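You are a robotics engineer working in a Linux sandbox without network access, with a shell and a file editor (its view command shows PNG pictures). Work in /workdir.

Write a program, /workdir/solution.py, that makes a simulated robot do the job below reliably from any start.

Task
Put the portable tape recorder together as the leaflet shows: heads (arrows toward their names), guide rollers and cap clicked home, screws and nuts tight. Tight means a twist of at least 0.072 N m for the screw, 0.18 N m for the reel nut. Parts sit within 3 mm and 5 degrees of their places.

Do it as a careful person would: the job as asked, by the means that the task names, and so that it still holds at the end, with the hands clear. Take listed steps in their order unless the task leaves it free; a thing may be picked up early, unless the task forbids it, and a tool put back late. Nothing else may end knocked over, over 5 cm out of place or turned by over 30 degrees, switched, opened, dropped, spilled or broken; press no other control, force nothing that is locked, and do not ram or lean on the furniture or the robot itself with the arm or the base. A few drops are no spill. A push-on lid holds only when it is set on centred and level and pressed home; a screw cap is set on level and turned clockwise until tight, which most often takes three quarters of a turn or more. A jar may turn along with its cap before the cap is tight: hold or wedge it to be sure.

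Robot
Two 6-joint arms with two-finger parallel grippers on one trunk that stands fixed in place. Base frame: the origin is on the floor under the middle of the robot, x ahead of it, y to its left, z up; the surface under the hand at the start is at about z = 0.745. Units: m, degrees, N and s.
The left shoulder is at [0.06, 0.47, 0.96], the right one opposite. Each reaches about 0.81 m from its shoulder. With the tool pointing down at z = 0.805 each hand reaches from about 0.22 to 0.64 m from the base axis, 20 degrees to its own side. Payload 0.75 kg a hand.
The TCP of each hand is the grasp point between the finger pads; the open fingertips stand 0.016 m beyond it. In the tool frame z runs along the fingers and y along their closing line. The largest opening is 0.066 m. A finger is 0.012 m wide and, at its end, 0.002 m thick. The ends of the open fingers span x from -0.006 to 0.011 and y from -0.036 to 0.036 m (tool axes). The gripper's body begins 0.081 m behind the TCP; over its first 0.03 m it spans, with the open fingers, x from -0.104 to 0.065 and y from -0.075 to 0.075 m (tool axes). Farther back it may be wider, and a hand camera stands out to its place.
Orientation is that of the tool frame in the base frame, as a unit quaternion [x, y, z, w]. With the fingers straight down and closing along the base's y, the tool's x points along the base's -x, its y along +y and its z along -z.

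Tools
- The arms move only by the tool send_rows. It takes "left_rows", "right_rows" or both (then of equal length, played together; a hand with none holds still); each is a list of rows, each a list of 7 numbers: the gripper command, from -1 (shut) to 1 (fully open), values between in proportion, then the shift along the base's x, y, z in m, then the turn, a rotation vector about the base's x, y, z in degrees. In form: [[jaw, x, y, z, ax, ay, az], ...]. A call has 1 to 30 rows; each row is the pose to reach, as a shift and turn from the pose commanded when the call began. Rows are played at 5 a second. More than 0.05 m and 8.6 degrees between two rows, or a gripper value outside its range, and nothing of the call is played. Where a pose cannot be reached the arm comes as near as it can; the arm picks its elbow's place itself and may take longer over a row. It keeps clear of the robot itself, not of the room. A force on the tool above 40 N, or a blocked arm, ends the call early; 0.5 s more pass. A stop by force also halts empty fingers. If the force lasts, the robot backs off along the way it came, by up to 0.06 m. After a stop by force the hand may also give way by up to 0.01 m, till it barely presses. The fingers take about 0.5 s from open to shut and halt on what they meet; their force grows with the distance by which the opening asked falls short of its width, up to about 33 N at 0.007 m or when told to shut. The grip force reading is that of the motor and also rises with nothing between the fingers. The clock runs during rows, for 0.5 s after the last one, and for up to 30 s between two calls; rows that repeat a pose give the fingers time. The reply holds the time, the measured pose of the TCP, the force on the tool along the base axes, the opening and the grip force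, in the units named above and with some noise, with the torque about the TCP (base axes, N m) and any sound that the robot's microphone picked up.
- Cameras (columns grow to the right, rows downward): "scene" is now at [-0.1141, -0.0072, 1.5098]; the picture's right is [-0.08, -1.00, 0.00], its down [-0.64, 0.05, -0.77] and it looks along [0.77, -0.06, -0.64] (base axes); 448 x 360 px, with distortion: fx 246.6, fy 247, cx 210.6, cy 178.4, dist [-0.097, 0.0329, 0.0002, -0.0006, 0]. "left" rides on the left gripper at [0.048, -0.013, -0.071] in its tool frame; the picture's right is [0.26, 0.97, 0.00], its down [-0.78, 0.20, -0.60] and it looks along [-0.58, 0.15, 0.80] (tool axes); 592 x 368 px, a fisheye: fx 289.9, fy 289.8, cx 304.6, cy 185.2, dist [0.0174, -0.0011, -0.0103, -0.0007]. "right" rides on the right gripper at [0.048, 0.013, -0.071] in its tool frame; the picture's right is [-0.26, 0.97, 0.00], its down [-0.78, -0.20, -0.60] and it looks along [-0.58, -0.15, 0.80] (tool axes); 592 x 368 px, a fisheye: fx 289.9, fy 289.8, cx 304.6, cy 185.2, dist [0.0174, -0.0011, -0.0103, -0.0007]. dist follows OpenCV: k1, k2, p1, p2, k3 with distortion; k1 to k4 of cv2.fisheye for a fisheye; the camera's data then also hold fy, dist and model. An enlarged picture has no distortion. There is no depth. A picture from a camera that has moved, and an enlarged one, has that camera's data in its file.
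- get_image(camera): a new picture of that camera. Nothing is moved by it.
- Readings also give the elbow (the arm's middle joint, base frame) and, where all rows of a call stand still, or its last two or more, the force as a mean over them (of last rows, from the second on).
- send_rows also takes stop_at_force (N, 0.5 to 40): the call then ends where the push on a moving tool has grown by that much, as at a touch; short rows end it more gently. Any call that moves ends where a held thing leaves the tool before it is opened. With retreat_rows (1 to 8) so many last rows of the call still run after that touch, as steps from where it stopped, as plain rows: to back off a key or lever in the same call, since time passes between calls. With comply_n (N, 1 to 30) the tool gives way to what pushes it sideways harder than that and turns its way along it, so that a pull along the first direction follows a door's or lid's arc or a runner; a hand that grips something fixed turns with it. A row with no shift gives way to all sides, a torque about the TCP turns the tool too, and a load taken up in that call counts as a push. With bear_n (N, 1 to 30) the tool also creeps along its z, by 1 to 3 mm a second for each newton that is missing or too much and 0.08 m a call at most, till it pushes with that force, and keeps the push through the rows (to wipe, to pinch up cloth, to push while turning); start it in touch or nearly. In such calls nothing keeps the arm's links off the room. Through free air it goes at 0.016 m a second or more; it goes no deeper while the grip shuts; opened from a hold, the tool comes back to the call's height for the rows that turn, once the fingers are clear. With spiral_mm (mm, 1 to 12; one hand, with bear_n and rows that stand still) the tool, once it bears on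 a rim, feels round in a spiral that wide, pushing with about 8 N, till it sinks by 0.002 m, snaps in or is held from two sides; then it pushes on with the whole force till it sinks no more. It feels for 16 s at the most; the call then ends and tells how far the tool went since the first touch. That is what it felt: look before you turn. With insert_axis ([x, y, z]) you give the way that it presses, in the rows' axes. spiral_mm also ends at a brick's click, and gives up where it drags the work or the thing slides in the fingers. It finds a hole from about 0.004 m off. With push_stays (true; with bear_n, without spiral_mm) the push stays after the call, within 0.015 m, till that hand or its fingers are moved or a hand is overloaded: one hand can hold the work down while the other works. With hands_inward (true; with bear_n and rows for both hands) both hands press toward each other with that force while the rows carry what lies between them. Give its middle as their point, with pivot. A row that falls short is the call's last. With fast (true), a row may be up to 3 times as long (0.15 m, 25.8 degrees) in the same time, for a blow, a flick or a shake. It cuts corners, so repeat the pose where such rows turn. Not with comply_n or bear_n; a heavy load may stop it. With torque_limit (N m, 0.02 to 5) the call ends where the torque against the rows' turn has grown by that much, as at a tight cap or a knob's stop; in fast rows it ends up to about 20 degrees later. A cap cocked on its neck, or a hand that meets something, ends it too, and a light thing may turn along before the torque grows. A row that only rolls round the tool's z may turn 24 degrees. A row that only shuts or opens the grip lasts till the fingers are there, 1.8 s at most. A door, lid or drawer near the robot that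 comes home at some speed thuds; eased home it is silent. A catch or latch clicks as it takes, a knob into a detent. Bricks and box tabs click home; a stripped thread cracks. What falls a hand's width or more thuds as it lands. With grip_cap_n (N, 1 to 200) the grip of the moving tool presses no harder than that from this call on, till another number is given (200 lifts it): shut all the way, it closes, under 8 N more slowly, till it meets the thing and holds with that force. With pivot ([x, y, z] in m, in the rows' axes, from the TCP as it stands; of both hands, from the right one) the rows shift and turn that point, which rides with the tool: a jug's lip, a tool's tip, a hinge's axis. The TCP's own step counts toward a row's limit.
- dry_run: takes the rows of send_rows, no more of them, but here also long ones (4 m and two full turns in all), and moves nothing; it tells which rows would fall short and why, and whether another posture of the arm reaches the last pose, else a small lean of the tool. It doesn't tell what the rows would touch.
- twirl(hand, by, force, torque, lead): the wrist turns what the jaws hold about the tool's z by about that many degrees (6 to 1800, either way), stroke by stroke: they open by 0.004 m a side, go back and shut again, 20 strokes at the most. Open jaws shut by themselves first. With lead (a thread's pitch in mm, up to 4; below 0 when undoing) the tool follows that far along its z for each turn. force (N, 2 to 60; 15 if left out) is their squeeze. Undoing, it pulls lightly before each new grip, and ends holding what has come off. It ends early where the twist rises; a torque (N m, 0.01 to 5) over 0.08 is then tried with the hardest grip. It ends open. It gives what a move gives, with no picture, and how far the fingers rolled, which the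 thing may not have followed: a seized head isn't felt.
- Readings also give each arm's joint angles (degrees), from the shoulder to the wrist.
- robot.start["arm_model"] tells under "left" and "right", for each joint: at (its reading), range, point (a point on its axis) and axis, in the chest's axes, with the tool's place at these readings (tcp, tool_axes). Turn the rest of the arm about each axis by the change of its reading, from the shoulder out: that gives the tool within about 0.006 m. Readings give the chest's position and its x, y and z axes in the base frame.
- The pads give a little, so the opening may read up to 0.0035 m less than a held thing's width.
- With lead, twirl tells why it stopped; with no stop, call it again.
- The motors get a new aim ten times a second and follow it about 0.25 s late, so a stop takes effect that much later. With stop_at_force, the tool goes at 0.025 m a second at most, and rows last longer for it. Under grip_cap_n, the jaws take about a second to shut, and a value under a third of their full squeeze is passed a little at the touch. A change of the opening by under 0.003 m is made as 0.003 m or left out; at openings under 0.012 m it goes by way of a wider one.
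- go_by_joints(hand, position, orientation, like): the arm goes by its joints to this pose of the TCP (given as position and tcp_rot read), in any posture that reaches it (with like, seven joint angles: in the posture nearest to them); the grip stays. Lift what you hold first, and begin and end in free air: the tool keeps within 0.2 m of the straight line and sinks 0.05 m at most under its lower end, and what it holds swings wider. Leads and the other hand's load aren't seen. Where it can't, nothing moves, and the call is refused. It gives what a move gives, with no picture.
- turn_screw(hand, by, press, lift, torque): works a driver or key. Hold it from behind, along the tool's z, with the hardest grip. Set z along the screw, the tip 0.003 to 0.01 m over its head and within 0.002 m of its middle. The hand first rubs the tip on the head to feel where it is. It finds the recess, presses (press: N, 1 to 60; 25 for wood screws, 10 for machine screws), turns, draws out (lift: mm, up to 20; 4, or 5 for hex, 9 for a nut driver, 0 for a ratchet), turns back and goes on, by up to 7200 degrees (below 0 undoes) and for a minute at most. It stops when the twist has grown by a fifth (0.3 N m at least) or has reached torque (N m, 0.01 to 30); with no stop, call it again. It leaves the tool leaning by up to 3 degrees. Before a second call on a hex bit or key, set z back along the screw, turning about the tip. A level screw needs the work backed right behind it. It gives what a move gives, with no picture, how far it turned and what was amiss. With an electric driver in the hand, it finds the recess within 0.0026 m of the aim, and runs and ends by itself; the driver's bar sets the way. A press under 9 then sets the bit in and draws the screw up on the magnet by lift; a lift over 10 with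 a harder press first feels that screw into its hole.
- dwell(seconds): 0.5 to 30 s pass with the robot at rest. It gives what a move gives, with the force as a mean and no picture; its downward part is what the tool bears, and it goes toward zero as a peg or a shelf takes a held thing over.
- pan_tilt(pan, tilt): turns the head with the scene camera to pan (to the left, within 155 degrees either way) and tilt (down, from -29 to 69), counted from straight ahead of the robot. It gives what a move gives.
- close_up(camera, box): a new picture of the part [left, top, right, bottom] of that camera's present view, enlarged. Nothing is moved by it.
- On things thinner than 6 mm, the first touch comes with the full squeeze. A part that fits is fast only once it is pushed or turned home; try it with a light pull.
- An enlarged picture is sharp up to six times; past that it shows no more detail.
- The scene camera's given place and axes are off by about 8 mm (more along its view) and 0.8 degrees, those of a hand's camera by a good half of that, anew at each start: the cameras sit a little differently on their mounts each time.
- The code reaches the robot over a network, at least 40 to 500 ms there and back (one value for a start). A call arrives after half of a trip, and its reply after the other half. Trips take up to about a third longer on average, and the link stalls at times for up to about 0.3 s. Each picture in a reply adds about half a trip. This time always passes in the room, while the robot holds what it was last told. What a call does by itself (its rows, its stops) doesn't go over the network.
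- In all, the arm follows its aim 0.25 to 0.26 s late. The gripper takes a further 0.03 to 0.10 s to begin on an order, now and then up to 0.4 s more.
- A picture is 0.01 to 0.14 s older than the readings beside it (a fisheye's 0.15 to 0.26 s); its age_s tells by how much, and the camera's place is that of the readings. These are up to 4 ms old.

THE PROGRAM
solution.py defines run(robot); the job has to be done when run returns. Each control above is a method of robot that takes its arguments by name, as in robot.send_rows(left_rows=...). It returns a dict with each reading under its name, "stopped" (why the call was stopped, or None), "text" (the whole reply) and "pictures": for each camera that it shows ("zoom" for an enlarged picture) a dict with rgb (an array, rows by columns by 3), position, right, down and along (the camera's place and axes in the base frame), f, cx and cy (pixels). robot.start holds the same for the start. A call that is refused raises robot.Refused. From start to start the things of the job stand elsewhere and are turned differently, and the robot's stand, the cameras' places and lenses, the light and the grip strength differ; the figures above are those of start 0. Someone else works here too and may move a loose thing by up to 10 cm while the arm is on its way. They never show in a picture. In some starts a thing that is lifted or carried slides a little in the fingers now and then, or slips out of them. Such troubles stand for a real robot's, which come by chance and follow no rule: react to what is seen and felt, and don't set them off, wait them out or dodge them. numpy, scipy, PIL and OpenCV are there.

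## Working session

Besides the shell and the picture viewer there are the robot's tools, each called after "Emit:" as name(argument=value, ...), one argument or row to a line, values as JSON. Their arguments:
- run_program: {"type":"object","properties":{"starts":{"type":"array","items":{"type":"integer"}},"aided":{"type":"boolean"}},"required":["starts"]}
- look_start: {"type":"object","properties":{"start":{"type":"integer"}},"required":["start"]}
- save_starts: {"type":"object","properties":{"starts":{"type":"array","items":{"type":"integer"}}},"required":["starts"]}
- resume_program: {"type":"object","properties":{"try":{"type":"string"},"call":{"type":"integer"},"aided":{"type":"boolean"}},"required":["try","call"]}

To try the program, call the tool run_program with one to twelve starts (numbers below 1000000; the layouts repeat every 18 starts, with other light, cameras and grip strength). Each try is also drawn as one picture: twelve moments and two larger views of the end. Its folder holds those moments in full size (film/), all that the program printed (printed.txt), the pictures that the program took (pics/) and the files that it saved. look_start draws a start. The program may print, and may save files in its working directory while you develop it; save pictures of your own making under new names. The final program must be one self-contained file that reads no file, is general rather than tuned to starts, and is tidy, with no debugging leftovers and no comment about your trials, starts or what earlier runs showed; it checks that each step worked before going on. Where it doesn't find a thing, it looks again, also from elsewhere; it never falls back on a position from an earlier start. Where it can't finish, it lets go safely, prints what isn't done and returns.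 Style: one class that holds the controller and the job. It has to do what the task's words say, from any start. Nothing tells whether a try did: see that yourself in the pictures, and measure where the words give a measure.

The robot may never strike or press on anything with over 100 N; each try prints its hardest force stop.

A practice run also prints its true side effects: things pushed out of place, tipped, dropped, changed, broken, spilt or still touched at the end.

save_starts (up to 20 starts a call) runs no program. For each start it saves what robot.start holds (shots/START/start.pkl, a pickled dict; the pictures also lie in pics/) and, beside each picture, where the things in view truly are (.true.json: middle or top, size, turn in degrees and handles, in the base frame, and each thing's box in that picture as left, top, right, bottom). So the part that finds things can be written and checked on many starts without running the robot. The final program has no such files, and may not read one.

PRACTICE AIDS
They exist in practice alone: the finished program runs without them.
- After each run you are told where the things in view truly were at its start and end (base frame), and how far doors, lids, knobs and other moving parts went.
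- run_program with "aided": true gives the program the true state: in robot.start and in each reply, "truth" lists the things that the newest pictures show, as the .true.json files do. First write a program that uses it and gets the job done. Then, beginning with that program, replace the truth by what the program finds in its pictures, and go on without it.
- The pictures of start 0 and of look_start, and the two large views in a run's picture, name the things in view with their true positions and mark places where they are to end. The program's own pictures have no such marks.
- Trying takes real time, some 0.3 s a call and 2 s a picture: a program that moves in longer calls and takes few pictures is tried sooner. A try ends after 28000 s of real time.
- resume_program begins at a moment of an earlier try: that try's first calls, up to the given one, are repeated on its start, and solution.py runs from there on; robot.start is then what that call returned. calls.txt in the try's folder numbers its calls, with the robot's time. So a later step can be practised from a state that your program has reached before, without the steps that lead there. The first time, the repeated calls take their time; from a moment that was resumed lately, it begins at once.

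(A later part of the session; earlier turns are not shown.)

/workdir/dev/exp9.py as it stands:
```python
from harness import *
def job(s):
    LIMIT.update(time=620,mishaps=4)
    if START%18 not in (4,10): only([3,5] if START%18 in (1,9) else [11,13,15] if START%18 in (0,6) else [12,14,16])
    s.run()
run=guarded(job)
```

```bash
cd /workdir/runs; for s in 72 104 78 35 109 117; do echo "--- $s"; grep -E "=====|MISHAP|TAKE|SURVEY|!!|REFUSED|CRASH|END|##|STROKE|  rest" 028_start$s/log.txt | grep -v "heard" | sed 's/err .*cpu/cpu/; s/rise.*last//; s/ cpu.*//' | cut -c1-150; done
```

```text
--- 72
    83 SURVEY 19 rec [ 589.2 -111.   814.4] -91.22
    83 ===== reel table 11 insert
    83 ===== reel table 11 insert
    83 TAKE reel table right lean 40 cost 2.11  True end [632.7 -39.9 814.3] 39 0 tilts 40 40
   110   rest reel table NO 0.37 0.07 moved [-41.6  25.6   0.4] at [ 453.4 -346.3  751.9] tilt 0.01
   110 MISHAP reel table: the reel table is not where it was
   118 SURVEY 19 rec [ 589.2 -111.   814.4] -91.22
   118 ===== reel table 11 insert
   118 TAKE reel table right lean 50 cost 2.1  True end [632.7 -39.9 814.3] -121 0 tilts 50 50
   152   rest reel table NO 0.46 0.46 moved [3.4 0.5 0.5] at [ 557.3 -431.8  752.5] tilt 0.57
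   152 MISHAP reel table: the reel table is not where it was
   160 SURVEY 19 rec [ 589.2 -111.   814.4] -91.22
   160 ===== reel table 11 insert
   160 TAKE reel table right lean -40 cost 2.79  True end [632.7 -39.9 814.3] -151 0 tilts 40 40
   199   rest reel table True 0.77 0.83 moved [ 3.1 -0.   0.2] at [ 557.1 -432.3  752.2] tilt 0.16
   248 ===== reel table 11 finish
   248 ===== empty reel 13 insert
   248 TAKE empty reel left lean 50 cost 3.86  True end [632.2 -40.4 828.3] 29 0 tilts 50 50
   262   rest empty reel NO 0.41 0.19 moved [ 6.9 -9.2  1.2] at [646.7 397.  751.3] tilt 0.39
   262 MISHAP empty reel: the empty reel is not where it was
   270 SURVEY 19 rec [ 588.7 -111.5  814.4] -91.22
   270 ===== empty reel 13 insert
   270 TAKE empty reel right lean 40 cost 1.32  True end [632.2 -40.4 828.3] 109 0 tilts 40 40
   302   rest empty reel True 0.61 0.79 moved [4.1 1.4 1.1] at [ 632.4 -365.5  751.5] tilt 0.3
   357 ===== empty reel 13 finish
   357 ===== reel nut 15 insert
   357 TAKE reel nut right lean 50 cost 2.51  True end [632.7 -39.7 839.3] 59 0 tilts 50 50
   370   rest reel nut True 0.6 0.63 moved [2.8 0.6 0.1] at [ 451.6 -436.2  752.3] tilt 0.0
   422 ===== reel nut 15 finish
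   422 STROKE right -60 cost 5.29 tilt 49.94
   620 END 2 done; mishaps 3
--- 104
    80 SURVEY 19 rec [588.2  66.4 814.1] -93.52
    80 ===== reel table 12 insert
    80 ===== reel table 12 insert
    80 TAKE reel table right lean 45 cost 2.35  True end [625.7  -8.  814.2] 46 0 tilts 45 45
   117   rest reel table True 0.66 0.97 moved [-1.7  0.2 -0.1] at [ 537.3 -233.7  751.2] tilt 0.68
   190 ===== reel table 12 finish
   190 ===== empty reel 14 insert
   190 TAKE empty reel right lean 45 cost 1.63  True end [626.2  -7.7 828.3] -113 0 tilts 45 45
   197   rest empty reel True 0.48 0.88 moved [ 1.4 -0.5 -2.5] at [ 689.7 -257.3  748.8] tilt 0.56
   292 ===== empty reel 14 finish
   292 ===== reel nut 16 insert
   292 TAKE reel nut right lean 50 cost 3.26  True end [626.5  -7.4 839.3] 67 0 tilts 50 50
   301   rest reel nut True 0.69 0.69 moved [ 1.1 -0.6  0.4] at [ 546.3 -138.1  752.7] tilt 0.76
   365 ===== reel nut 16 finish
   365 STROKE right -50 cost 6.46 tilt 49.92
   620 END 2 done; mishaps 0
--- 78
    84 SURVEY 18 rec [597.8 -36.5 814.2] -92.0
    84 ===== reel table 11 insert
    84 ===== reel table 11 insert
    84 TAKE reel table left lean 45 cost 2.45  True end [642.3  34.  814.2] -52 0 tilts 45 45
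   118   rest reel table True 0.62 0.96 moved [-0.9 -0.6  1.3] at [477.7 232.2 752.6] tilt 0.36
   182 ===== reel table 11 finish
   182 ===== empty reel 13 insert
   182 TAKE empty reel left lean 45 cost 1.57  True end [643.1  33.1 828.3] -2 0 tilts 45 45
   191   rest empty reel True 0.56 0.87 moved [1.  1.2 0.6] at [641.2 264.1 750.7] tilt 0.24
   245 ===== empty reel 13 finish
   245 ===== reel nut 15 insert
   245 TAKE reel nut left lean 50 cost 2.81  True end [643.   33.2 839.3] -12 0 tilts 50 50
   254   rest reel nut True 0.81 0.72 moved [ 0.83 -0.97  0.43] at [507.3 166.5 752.3] tilt 0.11
   315 ===== reel nut 15 finish
   315 STROKE left -50 cost 5.97 tilt 50.08
   337   ## 219 ['left hand out of reach, approached as far as the arm can: row 6 (row 6: joint 6 at its end (1 is at the shoulder); short by 0.017 m 
   340   ## 221 ['left hand out of reach, approached as far as the arm can: row 2 (row 2: joint 6 at its end (1 is at the shoulder); short by 0.005 m 
   345   ## 226 ['left hand out of reach, approached as far as the arm can: row 7 (row 7: joint 6 at its end (1 is at the shoulder); short by 0.008 m 
   348   ## 228 ['left hand out of reach, approached as far as the arm can: row 2 (row 2: joint 6 at its end (1 is at the shoulder); short by 0.004 m 
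   353   ## 233 ['left hand out of reach, approached as far as the arm can: row 7 (row 7: joint 6 at its end (1 is at the shoulder); short by 0.004 m 
   356   ## 235 ['left hand out of reach, approached as far as the arm can: row 2 (row 2: joint 6 at its end (1 is at the shoulder); short by 0.004 m 
   362   ## 240 ['left hand out of reach, approached as far as the arm can: row 7 (row 7: joint 6 at its end (1 is at the shoulder); short by 0.003 m 
   365   ## 242 ['left hand out of reach, approached as far as the arm can: row 2 (row 2: joint 6 at its end (1 is at the shoulder); short by 0.004 m 
   372   ## 249 ['left hand out of reach, approached as far as the arm can: row 7 (row 7: joint 6 at its end (1 is at the shoulder); short by 0.004 m 
   375   ## 251 ['left hand out of reach, approached as far as the arm can: row 2 (row 2: joint 6 at its end (1 is at the shoulder); short by 0.004 m 
   381   ## 256 ['left hand out of reach, approached as far as the arm can: row 7 (row 7: joint 6 at its end (1 is at the shoulder); short by 0.004 m 
   384   ## 258 ['left hand out of reach, approached as far as the arm can: row 2 (row 2: joint 6 at its end (1 is at the shoulder); short by 0.005 m 
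   389   ## 263 ['left hand out of reach, approached as far as the arm can: row 7 (row 7: joint 6 at its end (1 is at the shoulder); short by 0.004 m 
   393   ## 265 ['left hand out of reach, approached as far as the arm can: row 2 (row 2: joint 6 at its end (1 is at the shoulder); short by 0.005 m 
   398   ## 270 ['left hand out of reach, approached as far as the arm can: row 7 (row 7: joint 6 at its end (1 is at the shoulder); short by 0.003 m 
   401   ## 272 ['left hand out of reach, approached as far as the arm can: row 2 (row 2: joint 6 at its end (1 is at the shoulder); short by 0.004 m 
   409   ## 279 ['left hand out of reach, approached as far as the arm can: row 7 (row 7: joint 6 at its end (1 is at the shoulder); short by 0.003 m 
   412   ## 281 ['left hand out of reach, approached as far as the arm can: row 2 (row 2: joint 6 at its end (1 is at the shoulder); short by 0.005 m 
   417   ## 286 ['left hand out of reach, approached as far as the arm can: row 7 (row 7: joint 6 at its end (1 is at the shoulder); short by 0.003 m 
   420   ## 288 ['left hand out of reach, approached as far as the arm can: row 2 (row 2: joint 6 at its end (1 is at the shoulder); short by 0.004 m 
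   425   ## 293 ['left hand out of reach, approached as far as the arm can: row 7 (row 7: joint 6 at its end (1 is at the shoulder); short by 0.003 m 
   429   ## 295 ['left hand out of reach, approached as far as the arm can: row 2 (row 2: joint 6 at its end (1 is at the shoulder); short by 0.004 m 
   434   ## 300 ['left hand out of reach, approached as far as the arm can: row 7 (row 7: joint 6 at its end (1 is at the shoulder); short by 0.003 m 
   437   ## 302 ['left hand out of reach, approached as far as the arm can: row 2 (row 2: joint 6 at its end (1 is at the shoulder); short by 0.004 m 
   444   ## 309 ['left hand out of reach, approached as far as the arm can: row 7 (row 7: joint 6 at its end (1 is at the shoulder); short by 0.003 m 
   448   ## 311 ['left hand out of reach, approached as far as the arm can: row 2 (row 2: joint 6 at its end (1 is at the shoulder); short by 0.004 m 
   453   ## 316 ['left hand out of reach, approached as far as the arm can: row 7 (row 7: joint 6 at its end (1 is at the shoulder); short by 0.003 m 
   456   ## 318 ['left hand out of reach, approached as far as the arm can: row 2 (row 2: joint 6 at its end (1 is at the shoulder); short by 0.005 m 
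   461   ## 323 ['left hand out of reach, approached as far as the arm can: row 7 (row 7: joint 6 at its end (1 is at the shoulder); short by 0.003 m 
   464   ## 325 ['left hand out of reach, approached as far as the arm can: row 2 (row 2: joint 6 at its end (1 is at the shoulder); short by 0.005 m 
   470   ## 330 ['left hand out of reach, approached as far as the arm can: row 7 (row 7: joint 6 at its end (1 is at the shoulder); short by 0.003 m 
   473   ## 332 ['left hand out of reach, approached as far as the arm can: row 2 (row 2: joint 6 at its end (1 is at the shoulder); short by 0.005 m 
   480   ## 339 ['left hand out of reach, approached as far as the arm can: row 7 (row 7: joint 6 at its end (1 is at the shoulder); short by 0.003 m 
   484   ## 341 ['left hand out of reach, approached as far as the arm can: row 2 (row 2: joint 6 at its end (1 is at the shoulder); short by 0.005 m 
   489   ## 346 ['left hand out of reach, approached as far as the arm can: row 7 (row 7: joint 6 at its end (1 is at the shoulder); short by 0.003 m 
   492   ## 348 ['left hand out of reach, approached as far as the arm can: row 2 (row 2: joint 6 at its end (1 is at the shoulder); short by 0.004 m 
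   497   ## 353 ['left hand out of reach, approached as far as the arm can: row 7 (row 7: joint 6 at its end (1 is at the shoulder); short by 0.003 m 
   501   ## 355 ['left hand out of reach, approached as far as the arm can: row 2 (row 2: joint 6 at its end (1 is at the shoulder); short by 0.004 m 
   506   ## 360 ['left hand out of reach, approached as far as the arm can: row 7 (row 7: joint 6 at its end (1 is at the shoulder); short by 0.003 m 
   509   ## 362 ['left hand out of reach, approached as far as the arm can: row 2 (row 2: joint 6 at its end (1 is at the shoulder); short by 0.005 m 
   517   ## 369 ['left hand out of reach, approached as far as the arm can: row 7 (row 7: joint 6 at its end (1 is at the shoulder); short by 0.003 m 
   520   ## 371 ['left hand out of reach, approached as far as the arm can: row 2 (row 2: joint 6 at its end (1 is at the shoulder); short by 0.004 m 
   525   ## 376 ['left hand out of reach, approached as far as the arm can: row 7 (row 7: joint 6 at its end (1 is at the shoulder); short by 0.002 m 
   528   ## 378 ['left hand out of reach, approached as far as the arm can: row 2 (row 2: joint 6 at its end (1 is at the shoulder); short by 0.004 m 
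   534   ## 383 ['left hand out of reach, approached as far as the arm can: row 7 (row 7: joint 6 at its end (1 is at the shoulder); short by 0.003 m 
   537   ## 385 ['left hand out of reach, approached as far as the arm can: row 2 (row 2: joint 6 at its end (1 is at the shoulder); short by 0.004 m 
   542   ## 390 ['left hand out of reach, approached as far as the arm can: row 7 (row 7: joint 6 at its end (1 is at the shoulder); short by 0.004 m 
   545   ## 392 ['left hand out of reach, approached as far as the arm can: row 2 (row 2: joint 6 at its end (1 is at the shoulder); short by 0.005 m 
   553   ## 399 ['left hand out of reach, approached as far as the arm can: row 7 (row 7: joint 6 at its end (1 is at the shoulder); short by 0.003 m 
   556   ## 401 ['left hand out of reach, approached as far as the arm can: row 2 (row 2: joint 6 at its end (1 is at the shoulder); short by 0.004 m 
   562   ## 406 ['left hand out of reach, approached as far as the arm can: row 7 (row 7: joint 6 at its end (1 is at the shoulder); short by 0.004 m 
   565   ## 408 ['left hand out of reach, approached as far as the arm can: row 2 (row 2: joint 6 at its end (1 is at the shoulder); short by 0.004 m 
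   570   ## 413 ['left hand out of reach, approached as far as the arm can: row 7 (row 7: joint 6 at its end (1 is at the shoulder); short by 0.003 m 
   573   ## 415 ['left hand out of reach, approached as far as the arm can: row 2 (row 2: joint 6 at its end (1 is at the shoulder); short by 0.004 m 
   579   ## 420 ['left hand out of reach, approached as far as the arm can: row 7 (row 7: joint 6 at its end (1 is at the shoulder); short by 0.003 m 
   582   ## 422 ['left hand out of reach, approached as far as the arm can: row 2 (row 2: joint 6 at its end (1 is at the shoulder); short by 0.005 m 
   589   ## 429 ['left hand out of reach, approached as far as the arm can: row 7 (row 7: joint 6 at its end (1 is at the shoulder); short by 0.003 m 
   593   ## 431 ['left hand out of reach, approached as far as the arm can: row 2 (row 2: joint 6 at its end (1 is at the shoulder); short by 0.004 m 
   598   ## 436 ['left hand out of reach, approached as far as the arm can: row 7 (row 7: joint 6 at its end (1 is at the shoulder); short by 0.004 m 
   601   ## 438 ['left hand out of reach, approached as far as the arm can: row 2 (row 2: joint 6 at its end (1 is at the shoulder); short by 0.005 m 
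   606   ## 443 ['left hand out of reach, approached as far as the arm can: row 7 (row 7: joint 6 at its end (1 is at the shoulder); short by 0.003 m 
   610   ## 445 ['left hand out of reach, approached as far as the arm can: row 2 (row 2: joint 6 at its end (1 is at the shoulder); short by 0.004 m 
   614   ## 450 ['left hand out of reach, approached as far as the arm can: row 7 (row 7: joint 6 at its end (1 is at the shoulder); short by 0.003 m 
   618   ## 452 ['left hand out of reach, approached as far as the arm can: row 2 (row 2: joint 6 at its end (1 is at the shoulder); short by 0.004 m 
   620 END 2 done; mishaps 0
--- 35
    80 SURVEY 19 rec [534.1 -10.4 814.1] -93.49
    80 ===== reel table 12 insert
    80 ===== reel table 12 insert
    80 TAKE reel table right lean 25 cost 0.48  True end [571.6 -84.8 814.2] 37 0 tilts 25 25
   116   rest reel table True 0.77 0.95 moved [ 2.  -0.3  0.7] at [ 381.  -294.8  752. ] tilt 0.06
   168 ===== reel table 12 finish
   168 ===== empty reel 14 insert
   168 TAKE empty reel right lean 20 cost 0.18  True end [572.3 -84.2 828.2] -153 0 tilts 20 20
   174   rest empty reel True 0.56 0.87 moved [5.1 0.3 0.6] at [ 520.8 -268.4  750.7] tilt 0.32
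   213 ===== empty reel 14 finish
   213 ===== reel nut 16 insert
   213 TAKE reel nut right lean 30 cost 0.88  True end [572.9 -83.9 839.3] 67 0 tilts 30 30
   221   rest reel nut True 0.8 0.68 moved [ 2.5  0.2 -0.9] at [ 289.  -319.4  751.3] tilt 0.07
   266 ===== reel nut 16 finish
   266 STROKE right -100 cost 2.84 tilt 39.91
   506 END 3 done; mishaps 0
--- 109
    87 SURVEY 19 rec [556.5   6.7 814.1] -86.08
    87 ===== head cover 3 insert
    87 ===== head cover 3 insert
   112   rest head cover True 0.83 0.88 moved [-0.6  1.1 -1.1] at [ 417.2 -230.3  760.8] tilt 0.12
   112 TAKE head cover right lean -40 cost 1.37  True end [495.4  20.5 814.1] -86 0 tilts 40 40
   118   rest head cover True 0.91 0.82 moved [-0.24  0.28  0.38] at [ 416.9 -230.   761.2] tilt 0.22
   183 ===== head cover 3 finish
   183 ===== screw 5 insert
   183 TAKE screw left lean 40 cost 1.02  True end [499.5 -43.1 833. ] -26 0 tilts 41 40
   199   rest screw True 0.82 0.71 moved [ 3.4 -0.2 -0.1] at [456.4 332.1 748.7] tilt 81.05
   258 ===== screw 5 finish
   258 STROKE right -120 cost 2.45 tilt 34.98
   494   !! stopped in row 15 (right hand): the held thing left the tool; the commanded pose is now the measured one ['follow', 'g', 'tighten', 'advan
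   508   !! stopped in row 12 (right hand): the held thing left the tool; the commanded pose is now the measured one ['follow', 'g', 'tighten', 'advan
   519   !! stopped in row 13 (right hand): the held thing left the tool; the commanded pose is now the measured one ['follow', 'g', 'tighten', 'advan
   531   !! stopped in row 12 (right hand): the held thing left the tool; the commanded pose is now the measured one ['follow', 'g', 'tighten', 'advan
   555   !! stopped in row 12 (right hand): the held thing left the tool; the commanded pose is now the measured one ['follow', 'g', 'tighten', 'advan
   567   !! stopped in row 12 (right hand): the held thing left the tool; the commanded pose is now the measured one ['follow', 'g', 'tighten', 'advan
   578   !! stopped in row 13 (right hand): the held thing left the tool; the commanded pose is now the measured one ['follow', 'g', 'tighten', 'advan
   590   !! stopped in row 13 (right hand): the held thing left the tool; the commanded pose is now the measured one ['follow', 'g', 'tighten', 'advan
   604   !! stopped in row 13 (right hand): the held thing left the tool; the commanded pose is now the measured one ['follow', 'g', 'tighten', 'advan
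   616   !! stopped in row 13 (right hand): the held thing left the tool; the commanded pose is now the measured one ['follow', 'g', 'tighten', 'advan
   620 END 1 done; mishaps 0
--- 117
    81 SURVEY 19 rec [567.4 -53.6 814.4] -85.25
    81 ===== head cover 3 insert
    81 ===== head cover 3 insert
   104   rest head cover True 0.83 0.9 moved [0.3 1.7 0.3] at [ 381.3 -114.4  762.2] tilt 0.31
   104 TAKE head cover right lean -30 cost 0.63  True end [506.1 -40.7 814.4] -85 0 tilts 30 30
   111   rest head cover True 0.9 0.84 moved [ 0.37  0.05 -0.22] at [ 381.7 -114.4  762. ] tilt 0.76
   170 ===== head cover 3 finish
   170 ===== screw 5 insert
   170 TAKE screw left lean 55 cost 2.04  True end [ 511.3 -104.3  833.4] -25 0 tilts 26 55
   180   rest screw True 0.72 0.52 moved [ 1.2  1.9 -0. ] at [335.8 231.3 748.9] tilt 81.03
   220   !! stopped in row 17 (left hand): the held thing left the tool; the commanded pose is now the measured one ['follow', 'g', 'slide', 'insert',
   226 ===== screw 5 finish
   226 STROKE right -130 cost 1.94 tilt 24.94
   486 END 2 done; mishaps 0
```

```bash
cd /workdir; ls; ls dev dev/src; wc -l dev/src/*.py dev/main.py; cat solution.py
```

```text
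dev
pics
runs
shots
solution.py
start0
dev:
__pycache__
ba.py
base.py
build.py
dbg.py
exp1.py
exp2.py
exp3.py
exp4.py
exp5.py
exp6.py
exp7.py
exp8.py
exp9.py
exp_old.py
fake.py
fing.pkl
full.py
harness.py
m.png
m2.png
main.py
mkviews.py
mont.py
recviews.pkl
recviews2.pkl
scenes.png
src
sub.py
t_80.py
t_91.py
t_99.py
t_arm.py
t_col.py
t_ctl.py
t_dim.py
t_fing.py
t_grip.py
t_held.py
t_id.py
t_id2.py
t_id3.py
t_lay.py
t_ly.py
t_map.py
t_mos.py
t_one.py
t_parts.py
t_plan.py
t_reach.py
t_reach2.py
t_rec.py
t_rec2.py
t_seat.py
t_seat2.py
t_side.py
t_side2.py
t_surv.py
t_tow.py
t_tow2.py
t_tow3.py
tf.py
vis.py

dev/src:
a_geom.py
b_shapes.py
c_vision.py
d_plan.py
e_robot.py
f_job.py
   166 dev/src/a_geom.py
   270 dev/src/b_shapes.py
   466 dev/src/c_vision.py
   186 dev/src/d_plan.py
   575 dev/src/e_robot.py
   385 dev/src/f_job.py
  2048 dev/main.py
  4096 total
import sys
sys.path.insert(0,'/workdir/dev')
from exp9 import run
```

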